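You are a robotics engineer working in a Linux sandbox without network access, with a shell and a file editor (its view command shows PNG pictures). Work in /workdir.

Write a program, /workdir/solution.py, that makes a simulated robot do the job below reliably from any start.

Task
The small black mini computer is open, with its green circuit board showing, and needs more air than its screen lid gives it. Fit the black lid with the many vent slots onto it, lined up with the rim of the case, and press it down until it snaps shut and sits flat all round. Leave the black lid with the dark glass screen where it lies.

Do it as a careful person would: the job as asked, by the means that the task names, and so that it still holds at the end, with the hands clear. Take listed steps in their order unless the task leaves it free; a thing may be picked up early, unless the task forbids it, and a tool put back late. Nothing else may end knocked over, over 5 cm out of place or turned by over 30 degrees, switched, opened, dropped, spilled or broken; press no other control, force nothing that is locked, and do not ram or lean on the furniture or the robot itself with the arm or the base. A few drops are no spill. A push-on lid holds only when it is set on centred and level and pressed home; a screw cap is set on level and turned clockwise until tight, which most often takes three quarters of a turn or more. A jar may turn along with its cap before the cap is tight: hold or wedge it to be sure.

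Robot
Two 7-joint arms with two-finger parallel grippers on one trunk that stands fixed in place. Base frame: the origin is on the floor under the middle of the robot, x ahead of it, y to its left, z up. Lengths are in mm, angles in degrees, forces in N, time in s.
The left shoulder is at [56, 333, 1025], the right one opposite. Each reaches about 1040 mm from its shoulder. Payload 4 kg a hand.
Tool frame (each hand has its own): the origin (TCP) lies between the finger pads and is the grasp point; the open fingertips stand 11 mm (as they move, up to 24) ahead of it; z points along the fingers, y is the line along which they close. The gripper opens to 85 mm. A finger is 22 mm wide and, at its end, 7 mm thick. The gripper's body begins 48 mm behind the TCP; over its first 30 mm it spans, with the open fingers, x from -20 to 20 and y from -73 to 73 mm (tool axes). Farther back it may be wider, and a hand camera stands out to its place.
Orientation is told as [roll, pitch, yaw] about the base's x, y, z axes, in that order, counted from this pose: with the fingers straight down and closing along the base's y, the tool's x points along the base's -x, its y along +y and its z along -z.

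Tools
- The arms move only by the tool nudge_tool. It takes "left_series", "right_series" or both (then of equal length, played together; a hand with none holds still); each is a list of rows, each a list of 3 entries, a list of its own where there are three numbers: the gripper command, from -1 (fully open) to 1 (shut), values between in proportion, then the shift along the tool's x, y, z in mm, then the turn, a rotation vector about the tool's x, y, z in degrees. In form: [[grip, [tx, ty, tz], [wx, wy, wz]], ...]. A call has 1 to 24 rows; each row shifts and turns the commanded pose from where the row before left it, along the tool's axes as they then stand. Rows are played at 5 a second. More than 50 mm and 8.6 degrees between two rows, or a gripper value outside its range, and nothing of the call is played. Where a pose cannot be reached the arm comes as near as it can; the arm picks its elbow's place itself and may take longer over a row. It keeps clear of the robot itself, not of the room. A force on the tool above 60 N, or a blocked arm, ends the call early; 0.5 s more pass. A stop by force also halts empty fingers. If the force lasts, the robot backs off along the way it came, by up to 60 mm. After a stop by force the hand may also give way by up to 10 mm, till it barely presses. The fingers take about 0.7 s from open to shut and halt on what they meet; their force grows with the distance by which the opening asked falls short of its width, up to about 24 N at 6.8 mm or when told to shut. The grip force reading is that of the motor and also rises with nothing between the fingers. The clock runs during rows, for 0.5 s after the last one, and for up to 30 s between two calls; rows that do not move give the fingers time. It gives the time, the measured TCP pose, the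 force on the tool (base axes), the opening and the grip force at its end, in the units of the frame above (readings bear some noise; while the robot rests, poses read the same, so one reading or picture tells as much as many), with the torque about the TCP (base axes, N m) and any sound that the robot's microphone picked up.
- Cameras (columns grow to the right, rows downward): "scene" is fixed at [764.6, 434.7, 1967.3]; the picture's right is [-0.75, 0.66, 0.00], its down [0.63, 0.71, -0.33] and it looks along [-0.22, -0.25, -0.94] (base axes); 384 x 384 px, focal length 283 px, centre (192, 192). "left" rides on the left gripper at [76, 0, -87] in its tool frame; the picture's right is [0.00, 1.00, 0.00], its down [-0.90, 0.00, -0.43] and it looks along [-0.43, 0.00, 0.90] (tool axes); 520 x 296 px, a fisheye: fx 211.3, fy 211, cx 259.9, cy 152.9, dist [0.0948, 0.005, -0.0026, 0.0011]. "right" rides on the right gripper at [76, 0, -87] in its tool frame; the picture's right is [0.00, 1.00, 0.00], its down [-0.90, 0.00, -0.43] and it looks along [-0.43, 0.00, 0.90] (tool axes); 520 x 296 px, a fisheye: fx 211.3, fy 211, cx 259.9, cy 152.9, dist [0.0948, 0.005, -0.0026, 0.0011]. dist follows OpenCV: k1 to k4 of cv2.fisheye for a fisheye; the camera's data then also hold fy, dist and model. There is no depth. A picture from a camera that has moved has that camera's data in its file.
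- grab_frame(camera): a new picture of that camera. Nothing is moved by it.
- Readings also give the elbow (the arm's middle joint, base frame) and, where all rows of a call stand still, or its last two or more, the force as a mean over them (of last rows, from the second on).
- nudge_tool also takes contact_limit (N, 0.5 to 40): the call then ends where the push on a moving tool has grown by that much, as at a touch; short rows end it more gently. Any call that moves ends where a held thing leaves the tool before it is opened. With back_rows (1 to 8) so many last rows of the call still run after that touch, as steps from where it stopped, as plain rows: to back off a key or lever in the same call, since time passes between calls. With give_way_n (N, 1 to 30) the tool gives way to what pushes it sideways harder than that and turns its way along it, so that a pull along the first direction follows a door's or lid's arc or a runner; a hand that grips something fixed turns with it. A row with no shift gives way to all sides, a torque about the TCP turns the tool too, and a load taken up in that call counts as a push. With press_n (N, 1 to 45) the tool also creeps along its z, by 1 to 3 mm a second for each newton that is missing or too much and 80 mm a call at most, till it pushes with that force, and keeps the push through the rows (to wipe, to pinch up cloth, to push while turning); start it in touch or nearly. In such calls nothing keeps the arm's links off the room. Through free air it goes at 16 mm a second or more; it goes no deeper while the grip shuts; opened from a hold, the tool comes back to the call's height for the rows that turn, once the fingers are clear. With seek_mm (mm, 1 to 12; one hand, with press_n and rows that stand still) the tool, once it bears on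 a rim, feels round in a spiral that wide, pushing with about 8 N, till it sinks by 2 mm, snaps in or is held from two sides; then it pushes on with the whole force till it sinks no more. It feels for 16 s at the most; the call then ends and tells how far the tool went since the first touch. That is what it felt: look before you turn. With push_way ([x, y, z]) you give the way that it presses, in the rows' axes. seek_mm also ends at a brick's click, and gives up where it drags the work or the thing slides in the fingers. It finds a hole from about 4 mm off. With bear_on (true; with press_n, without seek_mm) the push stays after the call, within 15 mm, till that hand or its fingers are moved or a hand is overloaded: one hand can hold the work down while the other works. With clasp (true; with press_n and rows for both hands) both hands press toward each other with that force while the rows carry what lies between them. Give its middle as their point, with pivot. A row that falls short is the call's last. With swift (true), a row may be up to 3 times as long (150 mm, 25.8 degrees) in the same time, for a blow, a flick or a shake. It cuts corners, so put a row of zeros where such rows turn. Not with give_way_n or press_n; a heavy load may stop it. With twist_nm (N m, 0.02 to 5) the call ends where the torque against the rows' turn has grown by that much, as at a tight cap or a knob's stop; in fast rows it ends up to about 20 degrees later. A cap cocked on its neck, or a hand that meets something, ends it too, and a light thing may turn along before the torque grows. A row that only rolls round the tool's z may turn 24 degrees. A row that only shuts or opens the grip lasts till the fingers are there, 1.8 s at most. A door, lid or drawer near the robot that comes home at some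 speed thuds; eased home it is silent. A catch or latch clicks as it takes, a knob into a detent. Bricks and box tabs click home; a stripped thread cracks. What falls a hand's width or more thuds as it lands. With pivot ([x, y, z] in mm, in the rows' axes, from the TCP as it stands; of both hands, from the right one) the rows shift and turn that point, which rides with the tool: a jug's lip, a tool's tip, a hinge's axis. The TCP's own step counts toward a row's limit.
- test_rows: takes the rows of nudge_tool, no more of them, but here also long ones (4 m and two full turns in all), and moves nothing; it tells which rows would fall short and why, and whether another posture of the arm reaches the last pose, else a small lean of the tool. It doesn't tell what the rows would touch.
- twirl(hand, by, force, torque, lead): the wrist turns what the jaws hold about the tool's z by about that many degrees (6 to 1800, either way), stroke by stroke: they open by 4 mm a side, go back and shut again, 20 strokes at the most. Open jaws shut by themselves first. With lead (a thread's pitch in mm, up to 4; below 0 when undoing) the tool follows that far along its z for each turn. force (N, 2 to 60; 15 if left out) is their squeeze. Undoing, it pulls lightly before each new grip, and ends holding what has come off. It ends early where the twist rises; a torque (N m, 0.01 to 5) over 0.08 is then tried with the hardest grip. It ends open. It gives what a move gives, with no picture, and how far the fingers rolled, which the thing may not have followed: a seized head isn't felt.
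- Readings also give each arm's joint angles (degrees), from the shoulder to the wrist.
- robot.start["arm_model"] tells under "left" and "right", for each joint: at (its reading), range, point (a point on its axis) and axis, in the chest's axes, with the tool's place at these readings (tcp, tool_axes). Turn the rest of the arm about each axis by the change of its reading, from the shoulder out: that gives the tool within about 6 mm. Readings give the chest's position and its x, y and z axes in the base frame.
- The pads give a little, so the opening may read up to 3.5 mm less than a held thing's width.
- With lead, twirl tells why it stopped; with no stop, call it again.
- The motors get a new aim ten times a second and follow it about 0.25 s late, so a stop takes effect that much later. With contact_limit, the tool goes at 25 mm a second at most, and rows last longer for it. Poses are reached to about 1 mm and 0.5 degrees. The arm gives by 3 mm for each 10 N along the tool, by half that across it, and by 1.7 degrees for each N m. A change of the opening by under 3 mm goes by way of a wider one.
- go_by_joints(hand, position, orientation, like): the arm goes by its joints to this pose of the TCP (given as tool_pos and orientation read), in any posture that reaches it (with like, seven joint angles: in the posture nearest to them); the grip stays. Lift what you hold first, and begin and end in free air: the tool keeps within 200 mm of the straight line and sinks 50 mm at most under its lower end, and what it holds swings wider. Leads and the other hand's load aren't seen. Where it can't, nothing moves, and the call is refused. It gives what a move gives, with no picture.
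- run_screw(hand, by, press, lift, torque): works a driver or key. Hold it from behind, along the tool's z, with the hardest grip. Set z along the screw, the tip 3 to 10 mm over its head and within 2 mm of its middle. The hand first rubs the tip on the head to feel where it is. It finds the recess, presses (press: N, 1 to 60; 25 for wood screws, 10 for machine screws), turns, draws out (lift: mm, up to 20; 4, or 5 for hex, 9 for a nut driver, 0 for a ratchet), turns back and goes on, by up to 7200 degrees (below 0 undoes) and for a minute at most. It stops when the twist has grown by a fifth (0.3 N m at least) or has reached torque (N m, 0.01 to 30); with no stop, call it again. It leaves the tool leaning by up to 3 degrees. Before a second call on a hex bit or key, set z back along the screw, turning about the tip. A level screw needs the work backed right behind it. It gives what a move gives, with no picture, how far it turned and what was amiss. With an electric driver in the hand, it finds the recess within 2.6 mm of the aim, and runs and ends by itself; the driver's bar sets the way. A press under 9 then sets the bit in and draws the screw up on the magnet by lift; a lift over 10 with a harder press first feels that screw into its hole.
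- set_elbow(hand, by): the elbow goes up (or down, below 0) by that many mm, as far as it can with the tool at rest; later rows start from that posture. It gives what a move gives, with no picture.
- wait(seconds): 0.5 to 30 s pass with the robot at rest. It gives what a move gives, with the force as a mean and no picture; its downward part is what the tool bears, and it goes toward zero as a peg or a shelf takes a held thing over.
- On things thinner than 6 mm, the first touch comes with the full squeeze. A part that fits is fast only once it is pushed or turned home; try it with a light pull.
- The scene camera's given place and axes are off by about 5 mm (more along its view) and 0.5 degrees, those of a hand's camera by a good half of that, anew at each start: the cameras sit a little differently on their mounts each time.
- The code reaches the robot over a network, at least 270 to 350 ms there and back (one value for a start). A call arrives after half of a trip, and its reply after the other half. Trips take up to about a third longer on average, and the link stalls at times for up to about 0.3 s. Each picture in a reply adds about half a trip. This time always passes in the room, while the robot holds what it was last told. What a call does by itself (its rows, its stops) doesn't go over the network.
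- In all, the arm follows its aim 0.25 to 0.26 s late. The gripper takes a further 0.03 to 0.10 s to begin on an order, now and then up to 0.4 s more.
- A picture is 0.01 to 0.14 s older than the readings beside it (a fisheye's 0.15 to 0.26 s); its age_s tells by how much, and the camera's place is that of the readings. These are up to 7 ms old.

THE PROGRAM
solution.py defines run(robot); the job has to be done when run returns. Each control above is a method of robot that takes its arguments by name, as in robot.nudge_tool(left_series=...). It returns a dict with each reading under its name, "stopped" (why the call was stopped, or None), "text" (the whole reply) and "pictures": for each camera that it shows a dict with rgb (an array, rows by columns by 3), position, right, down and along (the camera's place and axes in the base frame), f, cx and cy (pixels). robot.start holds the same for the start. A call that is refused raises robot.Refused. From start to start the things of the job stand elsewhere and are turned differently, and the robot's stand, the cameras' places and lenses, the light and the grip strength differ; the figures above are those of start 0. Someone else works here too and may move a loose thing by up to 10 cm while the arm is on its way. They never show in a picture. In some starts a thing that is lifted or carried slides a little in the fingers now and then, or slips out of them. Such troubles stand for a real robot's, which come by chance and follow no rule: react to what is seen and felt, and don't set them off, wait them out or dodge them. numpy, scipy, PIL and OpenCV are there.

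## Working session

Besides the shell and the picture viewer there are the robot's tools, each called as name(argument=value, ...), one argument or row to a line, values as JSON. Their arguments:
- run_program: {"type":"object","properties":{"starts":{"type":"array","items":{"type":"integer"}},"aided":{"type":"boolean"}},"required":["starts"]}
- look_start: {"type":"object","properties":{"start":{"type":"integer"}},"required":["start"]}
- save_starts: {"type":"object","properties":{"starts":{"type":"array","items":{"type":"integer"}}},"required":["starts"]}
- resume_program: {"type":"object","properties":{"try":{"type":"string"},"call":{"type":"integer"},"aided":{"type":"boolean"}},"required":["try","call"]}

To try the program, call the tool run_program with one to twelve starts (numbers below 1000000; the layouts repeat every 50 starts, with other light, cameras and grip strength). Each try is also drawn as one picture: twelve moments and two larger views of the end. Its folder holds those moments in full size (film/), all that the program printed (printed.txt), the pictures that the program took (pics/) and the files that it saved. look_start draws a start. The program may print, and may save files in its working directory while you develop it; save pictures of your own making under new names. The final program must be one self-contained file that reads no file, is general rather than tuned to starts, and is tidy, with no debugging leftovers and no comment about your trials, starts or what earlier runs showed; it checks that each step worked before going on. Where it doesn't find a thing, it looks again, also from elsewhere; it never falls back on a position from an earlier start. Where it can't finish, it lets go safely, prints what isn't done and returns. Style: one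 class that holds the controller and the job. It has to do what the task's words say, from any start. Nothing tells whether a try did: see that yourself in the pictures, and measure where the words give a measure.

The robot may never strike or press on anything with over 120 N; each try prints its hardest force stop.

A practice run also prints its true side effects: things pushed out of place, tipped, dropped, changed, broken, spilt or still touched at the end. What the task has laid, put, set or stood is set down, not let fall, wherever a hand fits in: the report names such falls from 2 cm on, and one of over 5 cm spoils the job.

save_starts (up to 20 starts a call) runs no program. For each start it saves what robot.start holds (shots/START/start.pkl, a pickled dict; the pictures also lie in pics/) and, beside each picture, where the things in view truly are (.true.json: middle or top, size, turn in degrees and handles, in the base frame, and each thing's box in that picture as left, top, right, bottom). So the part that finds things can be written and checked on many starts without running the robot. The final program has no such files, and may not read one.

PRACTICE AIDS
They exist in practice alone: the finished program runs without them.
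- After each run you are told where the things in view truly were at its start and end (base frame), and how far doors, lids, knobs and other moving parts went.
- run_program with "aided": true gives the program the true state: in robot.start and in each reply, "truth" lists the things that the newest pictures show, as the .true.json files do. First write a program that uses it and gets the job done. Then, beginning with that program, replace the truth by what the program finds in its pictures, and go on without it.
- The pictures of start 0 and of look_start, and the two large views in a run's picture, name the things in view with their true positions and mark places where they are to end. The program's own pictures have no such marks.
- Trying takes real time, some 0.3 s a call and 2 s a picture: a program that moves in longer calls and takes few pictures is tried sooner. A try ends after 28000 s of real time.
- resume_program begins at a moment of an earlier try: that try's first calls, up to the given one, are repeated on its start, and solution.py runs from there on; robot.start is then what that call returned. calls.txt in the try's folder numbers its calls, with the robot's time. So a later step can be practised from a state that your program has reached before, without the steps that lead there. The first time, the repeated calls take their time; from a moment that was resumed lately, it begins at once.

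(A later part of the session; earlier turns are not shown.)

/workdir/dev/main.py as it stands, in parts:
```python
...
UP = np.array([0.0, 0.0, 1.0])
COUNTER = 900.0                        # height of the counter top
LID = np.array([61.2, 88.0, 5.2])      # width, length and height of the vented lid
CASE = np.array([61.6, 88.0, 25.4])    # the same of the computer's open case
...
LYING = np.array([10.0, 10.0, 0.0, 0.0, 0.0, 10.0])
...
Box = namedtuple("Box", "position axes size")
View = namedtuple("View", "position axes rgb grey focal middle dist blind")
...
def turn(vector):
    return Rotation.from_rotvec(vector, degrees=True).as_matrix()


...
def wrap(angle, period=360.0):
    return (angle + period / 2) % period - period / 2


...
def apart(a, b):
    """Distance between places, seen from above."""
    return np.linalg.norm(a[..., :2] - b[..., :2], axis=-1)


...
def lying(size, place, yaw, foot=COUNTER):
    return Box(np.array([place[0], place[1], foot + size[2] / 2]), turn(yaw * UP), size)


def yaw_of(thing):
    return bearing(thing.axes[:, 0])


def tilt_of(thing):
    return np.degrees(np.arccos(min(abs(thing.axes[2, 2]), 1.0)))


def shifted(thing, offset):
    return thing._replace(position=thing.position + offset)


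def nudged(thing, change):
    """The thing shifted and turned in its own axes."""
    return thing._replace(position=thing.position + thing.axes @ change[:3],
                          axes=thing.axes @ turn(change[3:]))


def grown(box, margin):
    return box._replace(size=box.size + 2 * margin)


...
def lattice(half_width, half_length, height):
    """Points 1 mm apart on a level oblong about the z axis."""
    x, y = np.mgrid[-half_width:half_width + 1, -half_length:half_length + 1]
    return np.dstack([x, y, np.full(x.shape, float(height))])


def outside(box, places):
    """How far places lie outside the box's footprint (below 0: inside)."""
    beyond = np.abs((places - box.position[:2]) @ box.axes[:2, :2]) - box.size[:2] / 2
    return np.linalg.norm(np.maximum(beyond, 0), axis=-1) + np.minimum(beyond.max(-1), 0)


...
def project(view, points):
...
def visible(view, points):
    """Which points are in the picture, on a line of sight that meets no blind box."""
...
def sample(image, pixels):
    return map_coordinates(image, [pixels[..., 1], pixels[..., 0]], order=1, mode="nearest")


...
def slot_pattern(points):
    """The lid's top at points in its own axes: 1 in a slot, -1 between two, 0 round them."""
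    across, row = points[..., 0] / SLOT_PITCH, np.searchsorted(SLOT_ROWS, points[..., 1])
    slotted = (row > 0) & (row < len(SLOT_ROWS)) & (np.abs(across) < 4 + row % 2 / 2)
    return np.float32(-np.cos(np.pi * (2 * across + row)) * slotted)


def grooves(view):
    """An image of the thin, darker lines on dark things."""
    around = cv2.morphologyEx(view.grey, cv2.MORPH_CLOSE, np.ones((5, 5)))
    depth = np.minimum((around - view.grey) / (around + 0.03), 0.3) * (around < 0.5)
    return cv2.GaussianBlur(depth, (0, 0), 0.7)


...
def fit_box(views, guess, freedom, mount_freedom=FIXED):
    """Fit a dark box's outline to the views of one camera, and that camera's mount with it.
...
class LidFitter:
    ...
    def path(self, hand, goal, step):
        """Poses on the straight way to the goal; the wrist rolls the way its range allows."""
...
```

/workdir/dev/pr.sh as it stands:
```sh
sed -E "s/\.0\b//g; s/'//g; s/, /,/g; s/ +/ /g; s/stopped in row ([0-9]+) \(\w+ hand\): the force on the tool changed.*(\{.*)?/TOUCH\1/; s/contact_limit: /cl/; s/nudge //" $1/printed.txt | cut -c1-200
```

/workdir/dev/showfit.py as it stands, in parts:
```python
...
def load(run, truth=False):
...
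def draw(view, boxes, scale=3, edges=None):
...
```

run_program(
  starts=[2,3,5,6,7,9,10,19],
  aided=true,
)

```text
start 2: the program ran to its end; ended at 1118 s after 456 calls; force stops 0; side effects: none; picture: runs/009_start2/film.png
truly, at the start (base frame, mm): black mini computer middle [666.0, 97.0, 913.0], turned -109.0 degrees
truly, at the end (base frame, mm): black mini computer middle [652.0, 153.0, 913.0], turned -109.0 degrees
truly, parts that move: top left unit drawer slides from 0 (shut) to 475 (open) mm: 0 at the start, 0 to 0 on the way, 0 at the end; keyboard power switch slides from 0 (shut) to 4 (open) mm: -0 at the start, -0 to -0 on the way, -0 at the end; help key slides from 0 (shut) to 1 (open) mm: -0 at the start, -0 to -0 on the way, -0 at the end; ok key slides from 0 (shut) to 1 (open) mm: -0 at the start, -0 to -0 on the way, -0 at the end; desktop key slides from 0 (shut) to 1 (open) mm: -0 at the start, -0 to -0 on the way, -0 at the end; end key slides from 0 (shut) to 1 (open) mm: -0 at the start, -0 to -0 on the way, -0 at the end; music key slides from 0 (shut) to 1 (open) mm: -0 at the start, -0 to -0 on the way, -0 at the end; search key slides from 0 (shut) to 1 (open) mm: -0 at the start, -0 to -0 on the way, -0 at the end

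start 3: the program ran to its end; ended at 1014 s after 434 calls; force stops 0; side effects: none; picture: runs/009_start3/film.png
truly, at the start (base frame, mm): black mini computer middle [754.0, 370.0, 913.0], turned 59.0 degrees
truly, at the end (base frame, mm): black mini computer middle [741.0, 378.0, 913.0], turned 60.0 degrees; vented lid middle [719.0, 328.0, 915.0], turned 65.0 degrees
truly, parts that move: delete key slides from 0 (shut) to 1 (open) mm: -0 at the start, -0 to -0 on the way, -0 at the end; right click key slides from 0 (shut) to 1 (open) mm: -0 at the start, -0 to -0 on the way, -0 at the end; backspace key slides from 0 (shut) to 1 (open) mm: -0 at the start, -0 to -0 on the way, -0 at the end; f ten key slides from 0 (shut) to 1 (open) mm: -0 at the start, -0 to -0 on the way, -0 at the end; backslash key slides from 0 (shut) to 1 (open) mm: -0 at the start, -0 to -0 on the way, -0 at the end; left click key slides from 0 (shut) to 1 (open) mm: -0 at the start, -0 to -0 on the way, -0 at the end; reset button slides from 0 (shut) to 0 (open) mm: -0 at the start, -0 to -0 on the way, -0 at the end; top left unit drawer slides from 0 (shut) to 475 (open) mm: 0 at the start, 0 to 0 on the way, 0 at the end

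start 5: the program ran to its end; ended at 1104 s after 492 calls; force stops 0; side effects: none; picture: runs/009_start5/film.png
truly, at the start (base frame, mm): black mini computer middle [650.0, 274.0, 913.0], turned -42.0 degrees
truly, at the end (base frame, mm): black mini computer middle [648.0, 274.0, 913.0], turned -42.0 degrees; vented lid middle [711.0, 311.0, 917.0], turned 125.0 degrees
truly, parts that move: keyboard power switch slides from 0 (shut) to 4 (open) mm: -0 at the start, -0 to -0 on the way, -0 at the end; board power button slides from 0 (shut) to 0 (open) mm: -0 at the start, -0 to -0 on the way, -0 at the end; right click key slides from 0 (shut) to 1 (open) mm: -0 at the start, -0 to -0 on the way, -0 at the end; delete key slides from 0 (shut) to 1 (open) mm: -0 at the start, -0 to -0 on the way, -0 at the end; f ten key slides from 0 (shut) to 1 (open) mm: -0 at the start, -0 to -0 on the way, -0 at the end; backspace key slides from 0 (shut) to 1 (open) mm: -0 at the start, -0 to -0 on the way, -0 at the end; search key slides from 0 (shut) to 1 (open) mm: -0 at the start, -0 to -0 on the way, -0 at the end; top left unit drawer slides from 0 (shut) to 475 (open) mm: 0 at the start, 0 to 0 on the way, 0 at the end

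start 6: the program ran to its end; ended at 1038 s after 434 calls; force stops 0; side effects: none; picture: runs/009_start6/film.png
truly, at the start (base frame, mm): black mini computer middle [593.0, 11.0, 913.0], turned 83.0 degrees; perforated lid middle [655.0, 137.0, 907.0], turned 3.0 degrees; wide window lid middle [658.0, 146.0, 902.0], turned 179.0 degrees; ribbed camera lid middle [722.0, 138.0, 912.0], turned 2.0 degrees; camera box middle [722.0, 138.0, 907.0], turned 2.0 degrees
truly, at the end (base frame, mm): black mini computer middle [598.0, 4.0, 913.0], turned 87.0 degrees
truly, parts that move: left click key slides from 0 (shut) to 1 (open) mm: -0 at the start, -0 to -0 on the way, -0 at the end; top left unit drawer slides from 0 (shut) to 475 (open) mm: 0 at the start, 0 to 0 on the way, 0 at the end; space key slides from 0 (shut) to 1 (open) mm: -0 at the start, -0 to -0 on the way, -0 at the end; search key slides from 0 (shut) to 1 (open) mm: -0 at the start, -0 to -0 on the way, -0 at the end; desktop key slides from 0 (shut) to 1 (open) mm: -0 at the start, -0 to -0 on the way, -0 at the end; help key slides from 0 (shut) to 1 (open) mm: -0 at the start, -0 to -0 on the way, -0 at the end; mail key slides from 0 (shut) to 1 (open) mm: -0 at the start, -0 to -0 on the way, -0 at the end; web key slides from 0 (shut) to 1 (open) mm: -0 at the start, -0 to -0 on the way, -0 at the end

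start 7: the program ran to its end; ended at 1129 s after 464 calls; force stops 0; side effects: none; picture: runs/009_start7/film.png
truly, at the start (base frame, mm): black mini computer middle [693.0, 446.0, 913.0], turned 124.0 degrees
truly, at the end (base frame, mm): black mini computer middle [666.0, 379.0, 913.0], turned 119.0 degrees; vented lid middle [695.0, 333.0, 915.0], turned 123.0 degrees
truly, parts that move: keyboard power switch slides from 0 (shut) to 4 (open) mm: -0 at the start, -0 to -0 on the way, -0 at the end; right click key slides from 0 (shut) to 1 (open) mm: -0 at the start, -0 to -0 on the way, -0 at the end; delete key slides from 0 (shut) to 1 (open) mm: -0 at the start, -0 to -0 on the way, -0 at the end; reset button slides from 0 (shut) to 0 (open) mm: -0 at the start, -0 to -0 on the way, -0 at the end; card adapter lock slider slides from 0 (shut) to 3 (open) mm: 0 at the start, 0 to 0 on the way, 0 at the end; top left unit drawer slides from 0 (shut) to 475 (open) mm: 0 at the start, 0 to 0 on the way, 0 at the end; search key slides from 0 (shut) to 1 (open) mm: -0 at the start, -0 to -0 on the way, -0 at the end; mail key slides from 0 (shut) to 1 (open) mm: -0 at the start, -0 to -0 on the way, -0 at the end

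start 9: the program ran to its end; ended at 1051 s after 462 calls; force stops 0; side effects: computer was pushed out of place; picture: runs/009_start9/film.png
truly, at the start (base frame, mm): black mini computer middle [613.0, 103.0, 913.0], turned 154.0 degrees; perforated lid middle [705.0, 37.0, 907.0], turned 3.0 degrees; wide window lid middle [708.0, 46.0, 902.0], turned 179.0 degrees; ribbed camera lid middle [772.0, 38.0, 912.0], turned 2.0 degrees; blue computer board middle [780.0, 149.0, 909.0], turned -2.0 degrees; camera box middle [772.0, 38.0, 907.0], turned 2.0 degrees; vented lid middle [780.0, -250.0, 902.0], turned 0.0 degrees; green controller board middle [811.0, 51.0, 902.0], turned 2.0 degrees; antenna middle [822.0, 145.0, 902.0], turned -12.0 degrees
truly, at the end (base frame, mm): black mini computer middle [588.0, 233.0, 913.0], turned 145.0 degrees; vented lid middle [606.0, 305.0, 917.0], turned -22.0 degrees
truly, parts that move: ok key slides from 0 (shut) to 1 (open) mm: -0 at the start, -0 to -0 on the way, -0 at the end; right click key slides from 0 (shut) to 1 (open) mm: -0 at the start, -0 to -0 on the way, -0 at the end; end key slides from 0 (shut) to 1 (open) mm: -0 at the start, -0 to -0 on the way, -0 at the end; help key slides from 0 (shut) to 1 (open) mm: -0 at the start, -0 to -0 on the way, -0 at the end; left click key slides from 0 (shut) to 1 (open) mm: -0 at the start, -0 to -0 on the way, -0 at the end; desktop key slides from 0 (shut) to 1 (open) mm: -0 at the start, -0 to -0 on the way, -0 at the end; search key slides from 0 (shut) to 1 (open) mm: -0 at the start, -0 to -0 on the way, -0 at the end; music key slides from 0 (shut) to 1 (open) mm: -0 at the start, -0 to -0 on the way, -0 at the end

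start 10: the program ran to its end; ended at 837 s after 309 calls; force stops 0; side effects: none; picture: runs/009_start10/film.png
truly, at the start (base frame, mm): black mini computer middle [756.0, 345.0, 913.0], turned 22.0 degrees
truly, at the end (base frame, mm): black mini computer middle [723.0, 340.0, 913.0], turned 20.0 degrees; vented lid middle [620.0, 375.0, 902.0], turned 27.0 degrees
truly, parts that move: right click key slides from 0 (shut) to 1 (open) mm: -0 at the start, -0 to -0 on the way, -0 at the end; delete key slides from 0 (shut) to 1 (open) mm: -0 at the start, -0 to -0 on the way, -0 at the end; backspace key slides from 0 (shut) to 1 (open) mm: -0 at the start, -0 to -0 on the way, -0 at the end; f ten key slides from 0 (shut) to 1 (open) mm: -0 at the start, -0 to -0 on the way, -0 at the end; backslash key slides from 0 (shut) to 1 (open) mm: -0 at the start, -0 to -0 on the way, -0 at the end; zero key slides from 0 (shut) to 1 (open) mm: -0 at the start, -0 to -0 on the way, -0 at the end; left click key slides from 0 (shut) to 1 (open) mm: -0 at the start, -0 to -0 on the way, -0 at the end; top left unit drawer slides from 0 (shut) to 475 (open) mm: 0 at the start, 0 to 0 on the way, 0 at the end

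start 19: the program ran to its end; ended at 1011 s after 414 calls; force stops 0; side effects: none; picture: runs/009_start19/film.png
truly, at the start (base frame, mm): black mini computer middle [599.0, -20.0, 913.0], turned 80.0 degrees; perforated lid middle [655.0, 87.0, 907.0], turned 3.0 degrees; wide window lid middle [658.0, 96.0, 902.0], turned 179.0 degrees; vented lid middle [730.0, -200.0, 902.0], turned 0.0 degrees
truly, at the end (base frame, mm): black mini computer middle [635.0, -13.0, 913.0], turned 84.0 degrees
truly, parts that move: top left unit drawer slides from 0 (shut) to 475 (open) mm: 0 at the start, 0 to 0 on the way, 0 at the end; search key slides from 0 (shut) to 1 (open) mm: -0 at the start, -0 to -0 on the way, -0 at the end; desktop key slides from 0 (shut) to 1 (open) mm: -0 at the start, -0 to -0 on the way, -0 at the end; mail key slides from 0 (shut) to 1 (open) mm: -0 at the start, -0 to -0 on the way, -0 at the end; help key slides from 0 (shut) to 1 (open) mm: -0 at the start, -0 to -0 on the way, -0 at the end; web key slides from 0 (shut) to 1 (open) mm: -0 at the start, -0 to -0 on the way, -0 at the end; softer key slides from 0 (shut) to 1 (open) mm: -0 at the start, -0 to -0 on the way, -0 at the end; mute key slides from 0 (shut) to 1 (open) mm: -0 at the start, -0 to -0 on the way, -0 at the end
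```

```bash
cd /workdir; cat > dev/ev.sh <<'EOF'
# story of a run: events only
bash /workdir/dev/pr.sh $1 | awk '/TRUE v/{sub(/.*TRUE v/,"v"); t=$0; next} /^(DROPTEST|Setback|DRAG_CLEAR|TAKE_LID|PULL_NEARER|LAY_ASIDE|PRESS_LID|Not done|The vented|The hands|PUT_BACK|Traceback)|heard|press_at ->/{s=$0; if(/heard/){sub(/.*\{heard/,"heard",s)}; print NR": "substr(s,1,70) (t!=l ? "  |"t : ""); l=t}'
EOF
for s in 5 19; do echo "== $s"; bash dev/ev.sh runs/009_start$s | head -22; done; bash dev/pr.sh runs/009_start5 | awk '/DRAG_CLEAR/{f=1} f{print; n++} n>28{exit}' | cut -c1-140
```

```text
== 5
33: PULL_NEARER right L[ 779.8 -249.8 902.6] yaw 0.3 tilt 0 C[650. 274. 91  |v [780,-250,902] 0 t0 [900,905]
70: TAKE_LID right  |v [736,-250,902] 0 t0 [900,905]
80: LAY_ASIDE right [616. 0.]  |v [736,-250,903] 1 t0 [900,905]
83: Setback: the lid slipped out of the fingers.
107: TAKE_LID right  |v [705,-209,902] -4 t0 [900,905]
117: LAY_ASIDE right [612. 32.]  |v [704,-209,902] -4 t0 [900,905]
154: TAKE_LID left  |v [611,33,902] -4 t0 [900,905]
166: DROPTEST [-36.1 -17.1 0. ] 0  |v [611,32,903] -4 t0 [900,905]
169: Setback: the lid slipped out of the fingers.
204: TAKE_LID left  |v [694,189,902] 98 t0 [900,905]
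218: DROPTEST [ 48.6 -44.3 0. ] -21  |v [694,190,903] 98 t0 [900,905]
221: Setback: the lid slipped out of the fingers.
245: DRAG_CLEAR left  |v [715,250,917] 107 t18 [900,934]
276: DRAG_CLEAR left  |v [712,239,916] 116 t17 [900,931]
305: DRAG_CLEAR left  |v [712,237,916] 116 t26 [900,931]
334: DRAG_CLEAR left  |v [711,236,916] 116 t26 [900,931]
365: DRAG_CLEAR left  |v [711,234,915] 116 t25 [900,931]
394: DRAG_CLEAR left  |v [709,232,915] 117 t25 [900,930]
417: DRAG_CLEAR left  |v [711,232,902] 122 t0 [900,905]
459: Setback: a part is not where it was expected.  |v [690,190,902] 121 t0 [900,905]
523: Setback: a part is not where it was expected.
585: Setback: a part is not where it was expected.
== 19
45: TAKE_LID right  |v [730,-200,902] 0 t0 [900,905]
56: DROPTEST [-70.1 -17.6 0. ] 12  |v [730,-200,903] 0 t0 [900,905]
59: Setback: the lid slipped out of the fingers.
94: TAKE_LID right  |v [720,-185,902] -16 t0 [900,905]
106: DROPTEST [ 2.4 -34.5 0. ] -19  |v [719,-185,903] -16 t0 [900,905]
109: Setback: the lid slipped out of the fingers.
135: DRAG_CLEAR right  |v [681,-74,915] -77 t25 [900,931]
169: DRAG_CLEAR right  |v [682,-74,915] -76 t25 [900,931]
174: Setback: the right hand did not get through: stopped in row 4 (right h
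180: DRAG_CLEAR right
222: DRAG_CLEAR right  |v [691,-65,915] -67 t26 [900,931]
255: DRAG_CLEAR right  |v [691,-65,915] -67 t25 [900,931]
288: DRAG_CLEAR right  |v [691,-66,915] -67 t25 [900,931]
319: DRAG_CLEAR right
350: DRAG_CLEAR right
383: DRAG_CLEAR right
416: DRAG_CLEAR right
449: DRAG_CLEAR right  |v [690,-66,915] -67 t25 [900,931]
482: DRAG_CLEAR right  |v [690,-66,915] -66 t25 [900,931]
515: DRAG_CLEAR right  |v [689,-65,915] -66 t25 [900,931]
548: DRAG_CLEAR right
581: DRAG_CLEAR right
DRAG_CLEAR left
PLAN_DRAG left
 plan_drag -> [-50. -86.6 0. ]
 #123 247.8 l [671.2,236.6,974.5] [-0.2,-0.1,-163.9] F[0.7,0.7,0.2] gap 0 
 #124 249.7 l [715.5,249.5,954.5] [-0.2,-0.2,-163.4] F[0.4,-0.4,-0.4] gap 0 
 #125 253.3 l {cl4} [714.7,249.3,946.2] [-0.2,-0.2,-163.4] F[-0.3,-0.4,1.8] gap 0 TOUCH14
 #126 258.8 l {press_n: 4} [665.2,163.4,923.9] [-0.2,0.1,-163.4] F[1.5,1.8,3.8] gap 0 
 #127 260.4 l [665.1,162.2,932.2] [-0.2,-0.1,-163.4] F[0.9,0.1,0.1] gap 0 
 #128 262.5 l [664.7,162.6,967.8] [-0.2,-0.1,-163.4] F[-1,0.8,-0.7] gap 0 
SURVEY
 #129 265.7 l [347.8,429.8,1099.2] [0.3,0.4,-179.6] F[-0.3,-0.6,-1] gap 0 
 #130 267.1 go_by l [349.6,428.7,1099.9] [0.3,-0.2,179.9] F[0.4,-0.3,0.2] gap 0 
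 #131 pic scene TRUE b [650,274,913] -42 t0 [900,925] TRUE v [712,239,916] 116 t17 [900,931]
INSPECT left L[664.9 162.6 902.6] yaw 0 tilt 0
 #132 272 l [619.9,173.5,1024.9] [0.2,0.1,164.6] F[0.3,0.4,0.5] gap 85.4 
 #133 pic left TRUE b [650,274,913] -42 t0 [900,925] TRUE v [712,239,916] 116 t17 [900,931]
 fit56 x1 L[672.4 164.9 902.6] yaw 10.1 tilt 0 share 0.17 
 fit57 x1 L[712.8 241.4 902.6] yaw 116.4 tilt 0 share 0.74 
 fit58 x1 L[712.8 241.3 902.6] yaw 116.4 tilt 0 share 0.74 
 fit59 x1 L[478.8 12. 902.6] yaw -0.2 tilt 0 share 0.99 
 fit60 x1 L[478.8 12. 902.6] yaw -0.2 tilt 0 share 0.99 
INSPECT_RAISED left L[664.9 162.6 902.6] yaw 0 tilt 0
 fit61 slots L[712.9 238.9 916.1] yaw 115.7 tilt 19.2 match 0.50
SEE_SLOTS left L[712.9 238.9 916.1] yaw 115.7 tilt 19.2
 #134 276.5 l [671.1,218.3,973] [0.2,0,-154.4] F[-0.1,-0.3,0.6] gap 85.4 
 #135 pic left TRUE b [650,274,913] -42 t0 [900,925] TRUE v [712,239,916] 116 t17 [900,931]
 fit62 slots L[712.4 238.8 916.8] yaw 116 tilt 19 match 0.53
 fit63 slots L[712.4 238.8 916.8] yaw 115.9 tilt 19.1 match 0.53
 see_slots -> L[712.4 238.8 916.8] yaw 116 tilt 19
```

```bash
cd /workdir && for s in 2 3 5 6 7 9 10 19; do echo "== $s"; bash dev/ev.sh runs/009_start$s | grep -E "Setback|done|The vented" | sed 's/^[0-9]*: //; s/ *|.*//' | sort | uniq -c; done; bash dev/pr.sh runs/009_start5 | sed -n 440,459p | cut -c1-120; bash dev/pr.sh runs/009_start10 | grep -B12 -m2 "Setback" | cut -c1-120 | tail -14; grep -m2 "did not get through" runs/009_start*/printed.txt | cut -c1-400
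```

```text
== 2
      1 Not done: the vented lid is not shut and flat on the computer,as test 
      3 Setback: test drop.
== 3
      1 Not done: the vented lid is not shut and flat on the computer,as test 
      1 Setback: test drop.
== 5
      1 Not done: the vented lid is not shut and flat on the computer,as the l
      5 Setback: a part is not where it was expected.
      1 Setback: test drop.
      4 Setback: the lid slipped out of the fingers.
== 6
      1 Not done: the vented lid is not shut and flat on the computer,as test 
      2 Setback: test drop.
== 7
      1 Not done: the vented lid is not shut and flat on the computer,as test 
      1 Setback: test drop.
== 9
      1 Not done: the vented lid is not shut and flat on the computer,as test 
      1 Setback: a part is not where it was expected.
      3 Setback: test drop.
      1 Setback: the vented lid was not found.
== 10
      1 Not done: the vented lid is not shut and flat on the computer,as the f
      1 Setback: test drop.
     26 Setback: the fingertips did not find the lid.
== 19
      1 Not done: the vented lid is not shut and flat on the computer,as the r
      2 Setback: the lid slipped out of the fingers.
      1 Setback: the right hand did not get through: stopped in row 4 (right h
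 inspect -> L[690.3 189.7 902.6] yaw 121.2 tilt 0
INSPECT left C[650. 274.1 912.7] yaw 138.2 tilt 0
 #214 471.8 l [603.1,279,1047.3] [0,0.2,174.5] F[-0.2,-0.7,-0.9] gap 85 
 #215 pic left TRUE b [649,274,913] -42 t0 [900,925] TRUE v [690,190,902] 121 t0 [900,905]
 fit99 x1 C[649.1 274.6 912.7] yaw 137.7 tilt 0 share 1.00 
 fit100 x1 C[649.1 274.6 912.7] yaw 137.7 tilt 0 share 1.00 
 #216 474.7 l [618.2,240.5,979.6] [-0.1,-0.2,-132.3] F[0.3,-0.2,0.1] gap 85 
 #217 pic left TRUE b [649,274,913] -42 t0 [900,925] TRUE v [690,190,902] 121 t0 [900,905]
 fit101 x2 C[649. 274.4 912.7] yaw 137.6 tilt 0 share 0.96 
 inspect -> C[649. 274.4 912.7] yaw 137.6 tilt 0
INSPECT left L[690.3 189.7 902.6] yaw 121.2 tilt 0
 #218 478 l [645.7,199.5,1025] [-0.2,0,167.4] F[-0.6,0.5,0.8] gap 85 
 #219 pic left TRUE b [649,274,913] -42 t0 [900,925] TRUE v [690,190,902] 121 t0 [900,905]
 fit102 x1 L[690.5 190. 902.6] yaw 121.3 tilt 0 share 1.00 
 fit103 x1 L[690.5 190. 902.6] yaw 121.3 tilt 0 share 1.00 
 fit104 x1 L[690.5 190. 902.6] yaw 121.3 tilt 0 share 1.00 
 fit105 x1 L[690.5 190. 902.6] yaw 121.3 tilt 0 share 1.00 
INSPECT_RAISED left L[690.3 189.7 902.6] yaw 121.2 tilt 0
 fit106 slots L[692.1 190.7 907.9] yaw 122.3 tilt 8.2 match 0.20
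Setback: a part is not where it was expected.
--
 #128 pic left TRUE b [741,339,913] 22 t0 [900,925] TRUE v [675,377,915] 5 t25 [900,931]
 fit112 slots L[681.8 385.8 914.7] yaw 2.3 tilt 21.4 match 0.31
 fit113 slots L[671.2 381.1 900.8] yaw 4.5 tilt 12.5 match 0.30
 see_slots -> L[681.8 385.8 914.7] yaw 2.3 tilt 21.4
 inspect_raised -> L[681.8 385.8 914.7] yaw 2.3 tilt 21.4
 inspect -> L[681.8 385.8 914.7] yaw 2.3 tilt 21.4
DRAG_CLEAR left
PLAN_DRAG left
 plan_drag -> [-28.3 28.3 0. ]
 #129 289.6 l [673.3,336.4,945.5] [0.1,0,-85.2] F[-0.1,0.1,0.1] gap 0 
 #130 291.4 l [681.9,386.4,951.3] [0.1,0.1,-87.7] F[0,2,-0.2] gap 0 
 #131 296.9 l {cl4} [681.3,385.6,929.2] [0.1,0.1,-87.7] F[0,0.4,0.7] gap 0 
Setback: the fingertips did not find the lid.
runs/009_start19/printed.txt:Setback: the right hand did not get through: stopped in row 4 (right hand): the held thing left the tool; the commanded pose is now the measured one.
runs/009_start19/printed.txt:Not done: the vented lid is not shut and flat on the computer, as the right hand did not get through: stopped in row 4 (right hand): the held thing left the tool; the commanded pose is now the measured one.
```

```bash
cd /workdir && cat > dev/mkset.py <<'EOF'
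"""collect (view, true lid, true case) samples from aided runs into /tmp/set.pkl"""
import sys,glob; sys.path.insert(0,'/workdir/dev')
from showfit import *
out=[]
for run in sys.argv[1:]:
    seen=set(); states={}
    for vs,g,fr,mf,r,s,t in load(run,True):
        if r.size[2]>20 or len(vs)>1 or 'vented lid' not in t: continue
        if fr is not None and fr[2]>0: continue
        v=vs[0]; T=t['vented lid']
        if id(v.rgb) in seen: continue
        seen.add(id(v.rgb))
        if apart(np.array(T['centre']),g.position)>70: continue
        key=(tuple(np.round(np.array(T['centre'])/8)),v.position[2]-T['centre'][2]>175)
        if key in states: continue
        states[key]=1
        out.append((run,tuple(v._replace(rgb=v.rgb.astype(np.float16),blind=[tuple(b) for b in v.blind])),T,t.get('black mini computer')))
pickle.dump(out,open('/tmp/set.pkl','wb')); print(len(out))
EOF
python3 dev/mkset.py runs/009_start*; cat > /tmp/t.py <<'EOF'
import sys,time; sys.path.insert(0,'/workdir/dev')
from showfit import *
L=load('runs/009_start5'); ims=[]
for n in (102,):
    vs,g,fr,mf,r,s=L[n]; ims.append(draw(vs[0],[],3)[0:500,500:1100])
L=load('runs/009_start10')
for n in (112,):
    vs,g,fr,mf,r,s=L[n]; ims.append(draw(vs[0],[r],3)[0:500,500:1100])
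cv2.imwrite('/tmp/m.png',np.hstack(ims)[...,::-1])
S=pickle.load(open('/tmp/set.pkl','rb')); print(S[0][2]); print([s[2] for s in S if s[2].get('tilt',0)>10][0])
EOF
python3 /tmp/t.py
```

```text
118
{'name': 'vented lid', 'centre': [780.0, -200.0, 902.0], 'size': [61.0, 88.0, 5.0], 'yaw': 0.0, 'tilt': 0, 'foot_top_z': [900.0, 905.0]}
{'name': 'vented lid', 'centre': [675.0, 377.0, 915.0], 'size': [61.0, 88.0, 5.0], 'yaw': 5.0, 'tilt': 25, 'foot_top_z': [900.0, 931.0]}
```

View /tmp/m.png

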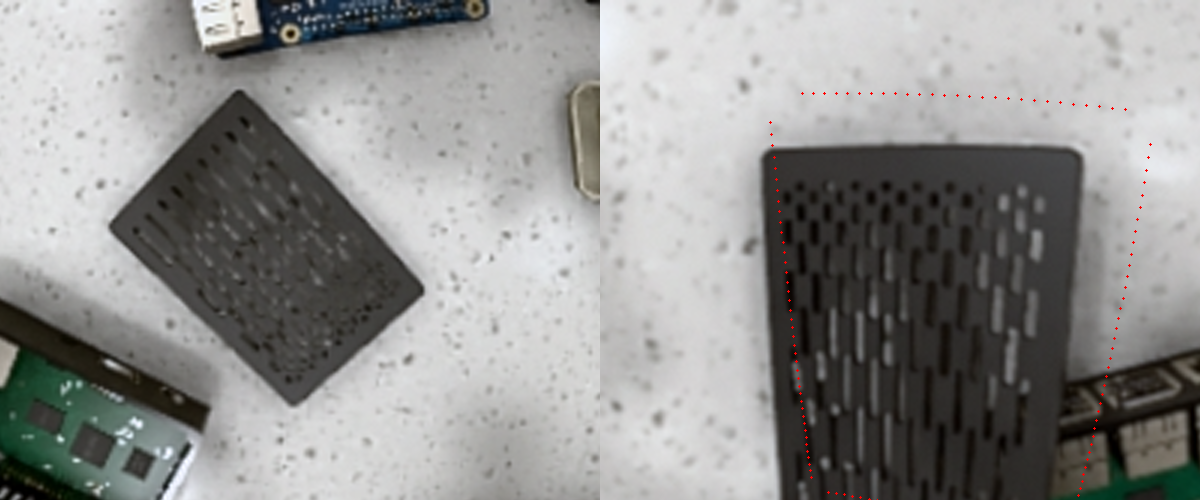

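```bash
cd /workdir && cat > /tmp/e.py <<'EOF'
import sys,time; sys.path.insert(0,'/workdir/dev')
from showfit import *
np.set_printoptions(precision=1,suppress=True)
MODE=sys.argv[1]; W=float(sys.argv[2])
def cues(view):
    if MODE=='dog':
        fine, wide = (cv2.GaussianBlur(view.grey,(0,0),s) for s in (0.7,2.0))
        g=np.clip((wide-fine)/(wide+0.03),-0.1,0.1)*(wide<0.5)
    else: g=grooves(view)
    dark=np.clip((0.48-cv2.morphologyEx(view.grey,cv2.MORPH_OPEN,np.ones((5,5))))/0.1,-1,1)
    return g,dark
TOP=lattice(27,37,LID[2]/2)[:-1,1::2][:,:36]   # 54 x 36
PAT=slot_pattern(TOP)
def sil(points):
    b=outside(lying(LID,(0,0),0),points[...,:2])
    inner,rim,ring=b<0,(b<0)&(b>-4),(b>0)&(b<4)
    return np.float32(inner/inner.sum()+rim/rim.sum()-ring/ring.sum())/3
SP=lattice(35,48,0).reshape(-1,3)[::3]; SW=sil(SP); SP=SP[SW!=0]; SW=SW[SW!=0]
def scorer(view):
    g,dark=cues(view)
    def slots(lid):
        s=sample(g,project(view,lid.position+TOP@lid.axes.T))
        c=((s-s.mean())*PAT).reshape(3,18,4,9).mean((1,3))/(s.std()*PAT.std()+1e-3)
        return np.maximum(c,-0.6*c).mean()
    def shape(lid):
        p=lid.position+SP@lid.axes.T
        return (sample(dark,project(view,p))*visible(view,p))@SW
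    return g,dark,slots,shape
def locate(view,place):
    g,dark,slots,shape=scorer(view)
    total=lambda l: slots(l)+W*shape(l)
    planes={}
    for foot in COUNTER+np.arange(-13,33,6.5):
        p=lattice(110,110,foot+LID[2])+place*(1-UP); px=project(view,p)
        planes[foot]=np.dstack([sample(g,px),sample(dark,px)*visible(view,p)])
    found=[]
    sd=g[dark>0.5].std()
    for yaw in range(0,360,3):
        q=lattice(54,54,0)@turn(yaw*UP); P=slot_pattern(q)
        T=np.dstack([P/np.abs(P).sum()/(0.06 if MODE=='dog' else 0.09),W*sil(q)]).astype(np.float32)
        for foot,pl in planes.items():
            _,sc,_,cell=cv2.minMaxLoc(cv2.matchTemplate(pl,T,cv2.TM_CCORR))
            found.append((sc,place[:2]+cell[::-1]-(110-54),yaw,foot))
    guess=lying(LID,*max(found,key=lambda e:e[0])[1:])
    def climb(start):
        simplex=np.vstack([np.zeros(6),np.diag([1.0,2.0,4.0,8.0,8.0,2.0])])
        r=minimize(lambda c:-total(nudged(start,c)),np.zeros(6),method='Nelder-Mead',options={'initial_simplex':simplex,'xatol':0.3,'fatol':1e-3})
        return nudged(start,r.x)
    starts=[guess]
    if len(sys.argv)>3:
        ray=guess.position-view.position
        mid=shifted(guess,ray*(COUNTER+16-guess.position[2])/ray[2])
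        starts+=[nudged(nudged(mid,np.r_[0,0,0,a,b,0]),np.r_[0,0,0,0,0,e]) for a,b in ((18,0),(-18,0),(0,24),(0,-24)) for e in (0,180)]
    lid=max(map(climb,starts),key=total)
    lid=max((climb(shifted(lid,k*3*lid.axes[:,0])) for k in (-2,-1,0,1,2)),key=total)
    return lid,slots(lid),shape(lid)
if __name__=='__main__':
    S=pickle.load(open('/tmp/set.pkl','rb')); bad=0;n=0; t0=time.time(); flat=[]
    for i,(run,v,T,C) in enumerate(S):
        v=View(*v); v=v._replace(rgb=v.rgb.astype(np.float32),blind=[Box(*b) for b in v.blind])
        c=np.array(T['centre'])
        if c[2]<904:
            b=fit_box([v],lying(LID,c,T['yaw']),LYING)[0]; sl=scorer(v)[2]
            flat.append(round(float(max(sl(b),sl(nudged(b,np.r_[0,0,0,0,0,180])))),2))
            if flat[-1]>0.4: continue
        v=v._replace(blind=[grown(lying(CASE,C['centre'],C['yaw']),1.5)])
        lid,a,b=locate(v,c+[10,-15,0]); n+=1
        e=lid.position-c; dy=wrap(yaw_of(lid)-T['yaw'],180)
        if np.linalg.norm(e[:2])>2.5 or abs(e[2])>4 or abs(tilt_of(lid)-T['tilt'])>6:
            bad+=1; print(i,run[-7:],'far' if v.position[2]-c[2]>175 else 'near',c[2],T['tilt'],'err',e,round(dy),'tilt',round(tilt_of(lid)),round(a,2),round(b,2))
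    print(MODE,W,'bad',bad,'of',n,'s/each',round((time.time()-t0)/n,1),'flat min',sorted(flat)[:6])
EOF
(OMP_NUM_THREADS=1 python3 /tmp/e.py dog 1.5 m > /tmp/o1 &  OMP_NUM_THREADS=1 python3 /tmp/e.py hat 1.5 m > /tmp/o2; wait); cat /tmp/o1 /tmp/o2
```

```text
7 start19 far 915.0 25 err [  1.5   0.1 -23.8] -1 tilt 5 0.2 0.8
20 _start2 far 902.0 0 err [ 1.4  2.1 -3.6] 1 tilt 27 0.48 0.79
61 _start6 near 915.0 25 err [  2.6  -4.9 -33.2] -1 tilt 9 0.25 0.68
66 _start6 near 916.0 26 err [ 4.  -3.  -6.3] 1 tilt 14 0.41 0.65
69 _start6 far 915.0 26 err [ 2.6 -2.3 -4.1] -1 tilt 19 0.38 0.66
72 _start6 near 915.0 25 err [ 2.9 -2.9 -5.8] 1 tilt 16 0.46 0.66
74 _start6 near 915.0 26 err [ 2.7 -3.  -5.9] 1 tilt 16 0.42 0.68
75 _start6 far 915.0 26 err [ 3.  -2.8 -9.2] 1 tilt 23 0.43 0.65
76 _start6 near 915.0 26 err [ 3.1 -3.2 -5.2] 0 tilt 16 0.42 0.67
81 _start7 near 915.0 25 err [-1.5  2.1 -5. ] -2 tilt 23 0.29 0.65
101 _start9 near 916.0 26 err [-0.4  0.9 -4.7] 2 tilt 22 0.43 0.69
dog 1.5 bad 11 of 90 s/each 4.6 flat min [0.22, 0.23, 0.29, 0.37, 0.43, 0.66]
20 _start2 far 902.0 0 err [0.1 0.6 2.2] 0 tilt 7 0.2 0.84
68 _start6 near 915.0 26 err [-1.9 -2.7  0.6] -3 tilt 24 0.29 0.72
74 _start6 near 915.0 26 err [ 2.7 -3.  -5.7] 1 tilt 17 0.38 0.68
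76 _start6 near 915.0 26 err [ 3.1 -3.3 -4.6] 1 tilt 17 0.4 0.67
81 _start7 near 915.0 25 err [-1.7  2.2 -4.4] -2 tilt 22 0.3 0.65
hat 1.5 bad 5 of 91 s/each 4.6 flat min [0.16, 0.23, 0.24, 0.37, 0.4, 0.63]
```

```bash
cd /workdir && for s in 2 3 5 6 7 9 10 19; do bash dev/ev.sh runs/009_start$s | grep -A2 DROPTEST | grep -v -e Setback -e '^--' | sed 's/^[0-9]*: //' | awk '/DROPTEST/{sub(/ *\|.*/,""); printf "%s => ", $0; next}{print}'; done; cat > /tmp/t.py <<'EOF'
import sys,glob; sys.path.insert(0,'/workdir/dev')
from showfit import *
from collections import defaultdict
D=defaultdict(list)
for run in sorted(glob.glob('runs/009*')):
    for n,(vs,g,fr,mf,r,s,t) in enumerate(load(run,True)):
        if fr is None: continue
        name='black mini computer' if r.size[2]>20 else 'vented lid'
        if name not in t: continue
        T=t[name]; e=np.linalg.norm(r.position-T['centre'])
        kind=(name[0],'held' if fr[2] else 'multi' if len(vs)>1 else 'standoff' if len(vs[0].blind)>5 else 'single', 'ok' if e<2.2 and T['tilt']<3 else 'WRONG')
        D[kind].append((round(float(s),2),run[14:],n))
for k in sorted(D):
    v=sorted(D[k]); print(k,len(v), v[:6] if k[2]=='ok' else v[-6:])
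EOF
python3 /tmp/t.py; bash dev/ev.sh runs/009_start9 | grep -B2 -A1 "not found"
```

```text
DROPTEST [ 52.4 -25.4 0. ] 0 => DRAG_CLEAR left  |v [692,197,915] 65 t26 [900,931]
DROPTEST [21.1 -3.6 0. ] 0 => TAKE_LID left  |v [663,173,927] 71 t5 [920,934]
DROPTEST [-15.9 -31. 0. ] -17 => DRAG_CLEAR left  |v [693,116,922] 62 t26 [900,944]
DROPTEST [-23.2 -10.1 0. ] 0 => DRAG_CLEAR left  |v [721,327,915] 65 t26 [900,931]
DROPTEST [-36.1 -17.1 0. ] 0 => TAKE_LID left  |v [694,189,902] 98 t0 [900,905]
DROPTEST [ 48.6 -44.3 0. ] -21 => DRAG_CLEAR left  |v [715,250,917] 107 t18 [900,934]
DROPTEST [-6.7 15.4 0. ] -26 => TAKE_LID left  |v [643,258,928] 110 t0 [925,930]
DROPTEST [-15.5 -28.9 0. ] 0 => DRAG_CLEAR left  |v [679,277,927] 130 t5 [920,934]
DROPTEST [-26. -23.9 0. ] 0 => DRAG_CLEAR right  |v [610,-46,915] -89 t25 [900,931]
DROPTEST [ 7.2 42.6 0. ] 27 => DRAG_CLEAR left  |v [529,16,920] -54 t20 [900,939]
DROPTEST [-22.1 -22.4 0. ] 0 => DRAG_CLEAR left  |v [736,355,915] 133 t25 [900,931]
DROPTEST [9.4 4.8 0. ] -22 => DRAG_CLEAR left  |v [585,8,928] -49 t0 [925,930]
DROPTEST [ 4.7 -13.2 0. ] 0 => TAKE_LID left  |v [588,248,927] -34 t4 [921,934]
DROPTEST [ 16.8 -30.4 0. ] -3 => DRAG_CLEAR left  |v [585,273,926] -35 t6 [919,934]
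DROPTEST [-27.3 50.5 0. ] 0 => DRAG_CLEAR left  |v [675,377,915] 5 t25 [900,931]
DROPTEST [-70.1 -17.6 0. ] 12 => TAKE_LID right  |v [720,-185,902] -16 t0 [900,905]
DROPTEST [ 2.4 -34.5 0. ] -19 => DRAG_CLEAR right  |v [681,-74,915] -77 t25 [900,931]
('b', 'multi', 'WRONG') 4 [(0.06, '2', 2), (0.08, '7', 2), (0.09, '9', 2), (0.54, '9', 230)]
('b', 'multi', 'ok') 32 [(0.78, '2', 6), (0.88, '6', 14), (0.89, '10', 2), (0.89, '3', 27), (0.89, '6', 2), (0.89, '9', 235)]
('b', 'single', 'WRONG') 22 [(1.0, '5', 0), (1.0, '5', 1), (1.0, '6', 0), (1.0, '6', 1), (1.0, '9', 4), (1.0, '9', 5)]
('b', 'single', 'ok') 56 [(0.9, '6', 33), (0.9, '6', 34), (0.92, '6', 12), (0.92, '6', 13), (0.92, '9', 16), (0.93, '19', 19)]
('v', 'held', 'WRONG') 9 [(0.55, '7', 22), (0.59, '10', 24), (1.0, '9', 266), (1.0, '9', 267), (1.09, '2', 180), (1.09, '2', 181)]
('v', 'held', 'ok') 47 [(1.0, '10', 23), (1.0, '2', 21), (1.0, '3', 23), (1.0, '5', 25), (1.0, '5', 245), (1.0, '5', 246)]
('v', 'multi', 'ok') 53 [(0.99, '3', 8), (0.99, '9', 223), (1.0, '10', 5), (1.0, '10', 8), (1.0, '10', 11), (1.0, '10', 20)]
('v', 'single', 'WRONG') 1263 [(1.0, '9', 271), (1.0, '9', 272), (1.0, '9', 317), (1.0, '9', 318), (1.01, '6', 69), (1.02, '9', 78)]
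('v', 'single', 'ok') 146 [(0.95, '6', 3), (1.0, '10', 3), (1.0, '10', 4), (1.0, '10', 6), (1.0, '10', 7), (1.0, '10', 9)]
224: DRAG_CLEAR left  |v [586,196,928] -51 t0 [925,930]
257: DRAG_CLEAR left  |v [586,233,928] -51 t5 [922,933]
408: Setback: the vented lid was not found.  |v [575,283,916] -40 t26 [900,931]
433: DRAG_CLEAR left
```

```bash
cd /workdir && for r in 007_start1 008_start11 008_start2 008_start9 009_start2 009_start7 009_start9 009_start19 008_start19 009_start3 009_start10; do echo -n "$r: "; grep -oE "#[0-9]+ pic [a-z]+ TRUE b \[[^]]*\]" runs/$r/printed.txt | sed -E 's/ pic [a-z]+ TRUE b//; s/\.0//g; s/, 913//; s/, /,/' | python3 -c "
import sys,re,math
l=None
for s in sys.stdin:
    n,x,y=map(int,re.findall(r'-?\d+',s)[:3])
    if l is None or math.hypot(x-l[0],y-l[1])>8: print(f'#{n}({x},{y})',end=' '); l=(x,y)
print()"; done; ls runs/009_start9; bash dev/pr.sh runs/009_start9 | grep -A12 -E "fit26[56] " | cut -c1-120 | head -24
```

```text
007_start1: #3(785,315) #7(811,381) #9(819,400) #56(742,367) 
008_start11: #3(603,407) #7(675,346) 
008_start2: #3(666,97) 
008_start9: #3(613,103) 
009_start2: #3(666,97) #7(653,154) 
009_start7: #3(693,446) #7(684,382) #179(676,381) #270(668,378) 
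009_start9: #3(613,103) #7(595,9) #78(596,123) #91(596,155) #104(597,187) #117(596,220) #252(586,232) 
009_start19: #3(599,-20) #79(626,-33) #88(636,-15) 
008_start19: #3(599,-20) #7(541,35) 
009_start3: #3(754,370) #48(741,378) 
009_start10: #3(756,345) #48(741,339) #135(723,340) 
calls.txt
film
film.png
fits.pkl
pics
printed.txt
solution.py
 fit265 slots L[588. 248.1 928.1] yaw -33.7 tilt 1.4 match 0.66
 see_slots -> L[588. 248.1 928.1] yaw -33.7 tilt 1.4
 inspect_raised -> L[588. 248.1 928.1] yaw -33.7 tilt 1.4
 inspect -> L[588. 248.1 928.1] yaw -33.7 tilt 1.4
TAKE_LID left
 #310 689.2 l [587.1,248.8,953.8] [-0.1,-0.2,-123.8] F[-0.6,0.2,-0.2] gap 74.6 
 #311 692 l {cl4} [587.9,248.3,944.6] [-0.1,-0.2,-123.8] F[0,-0.3,-0.2] gap 74.6 
 #312 693.7 l [587.9,248.4,945] [0,-0.2,-123.8] F[-0.2,0.6,0] gap 61.2 
SEE_HELD left
 #313 pic left TRUE b [586,232,913] 145 t0 [900,925] TRUE v [588,248,928] -34 t3 [922,933]
 fit266 x1 L[588.3 248.2 927.3] yaw -34 tilt 1.1 share 1.00 
 fit267 x1 L[588.3 248.2 927.3] yaw -34 tilt 1.1 share 1.00 
 held [0.08,0.46,17.7] [-0.9 -0. -0.2]
 #314 695.7 l [587.8,248.3,953.1] [0,-0.2,-123.8] F[0.2,0.5,1.3] gap 61.2 
SEAT_LID left
DROPTEST [ 16.8 -30.4 0. ] -3
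CARRY left [588.8 266.5 912.7] 143.00563023963736
 #315 697 l [587.9,266.6,954.8] [-0.1,0.6,-126.8] F[0.2,0.1,-0.3] gap 61.2 
 #316 698.4 l [588.2,267.1,954.7] [-0.1,0.9,-126.8] F[0.4,0.9,0.3] gap 74.5 
Setback: test drop.
 #317 699.4 l [588.2,267.2,959.1] [-0.1,0.9,-126.8] F[0,-0.4,1] gap 74.5 
SURVEY
 #318 702.2 l [349,429.7,1101.4] [0.1,0,179.9] F[0,-0.9,0.5] gap 74.5 
```

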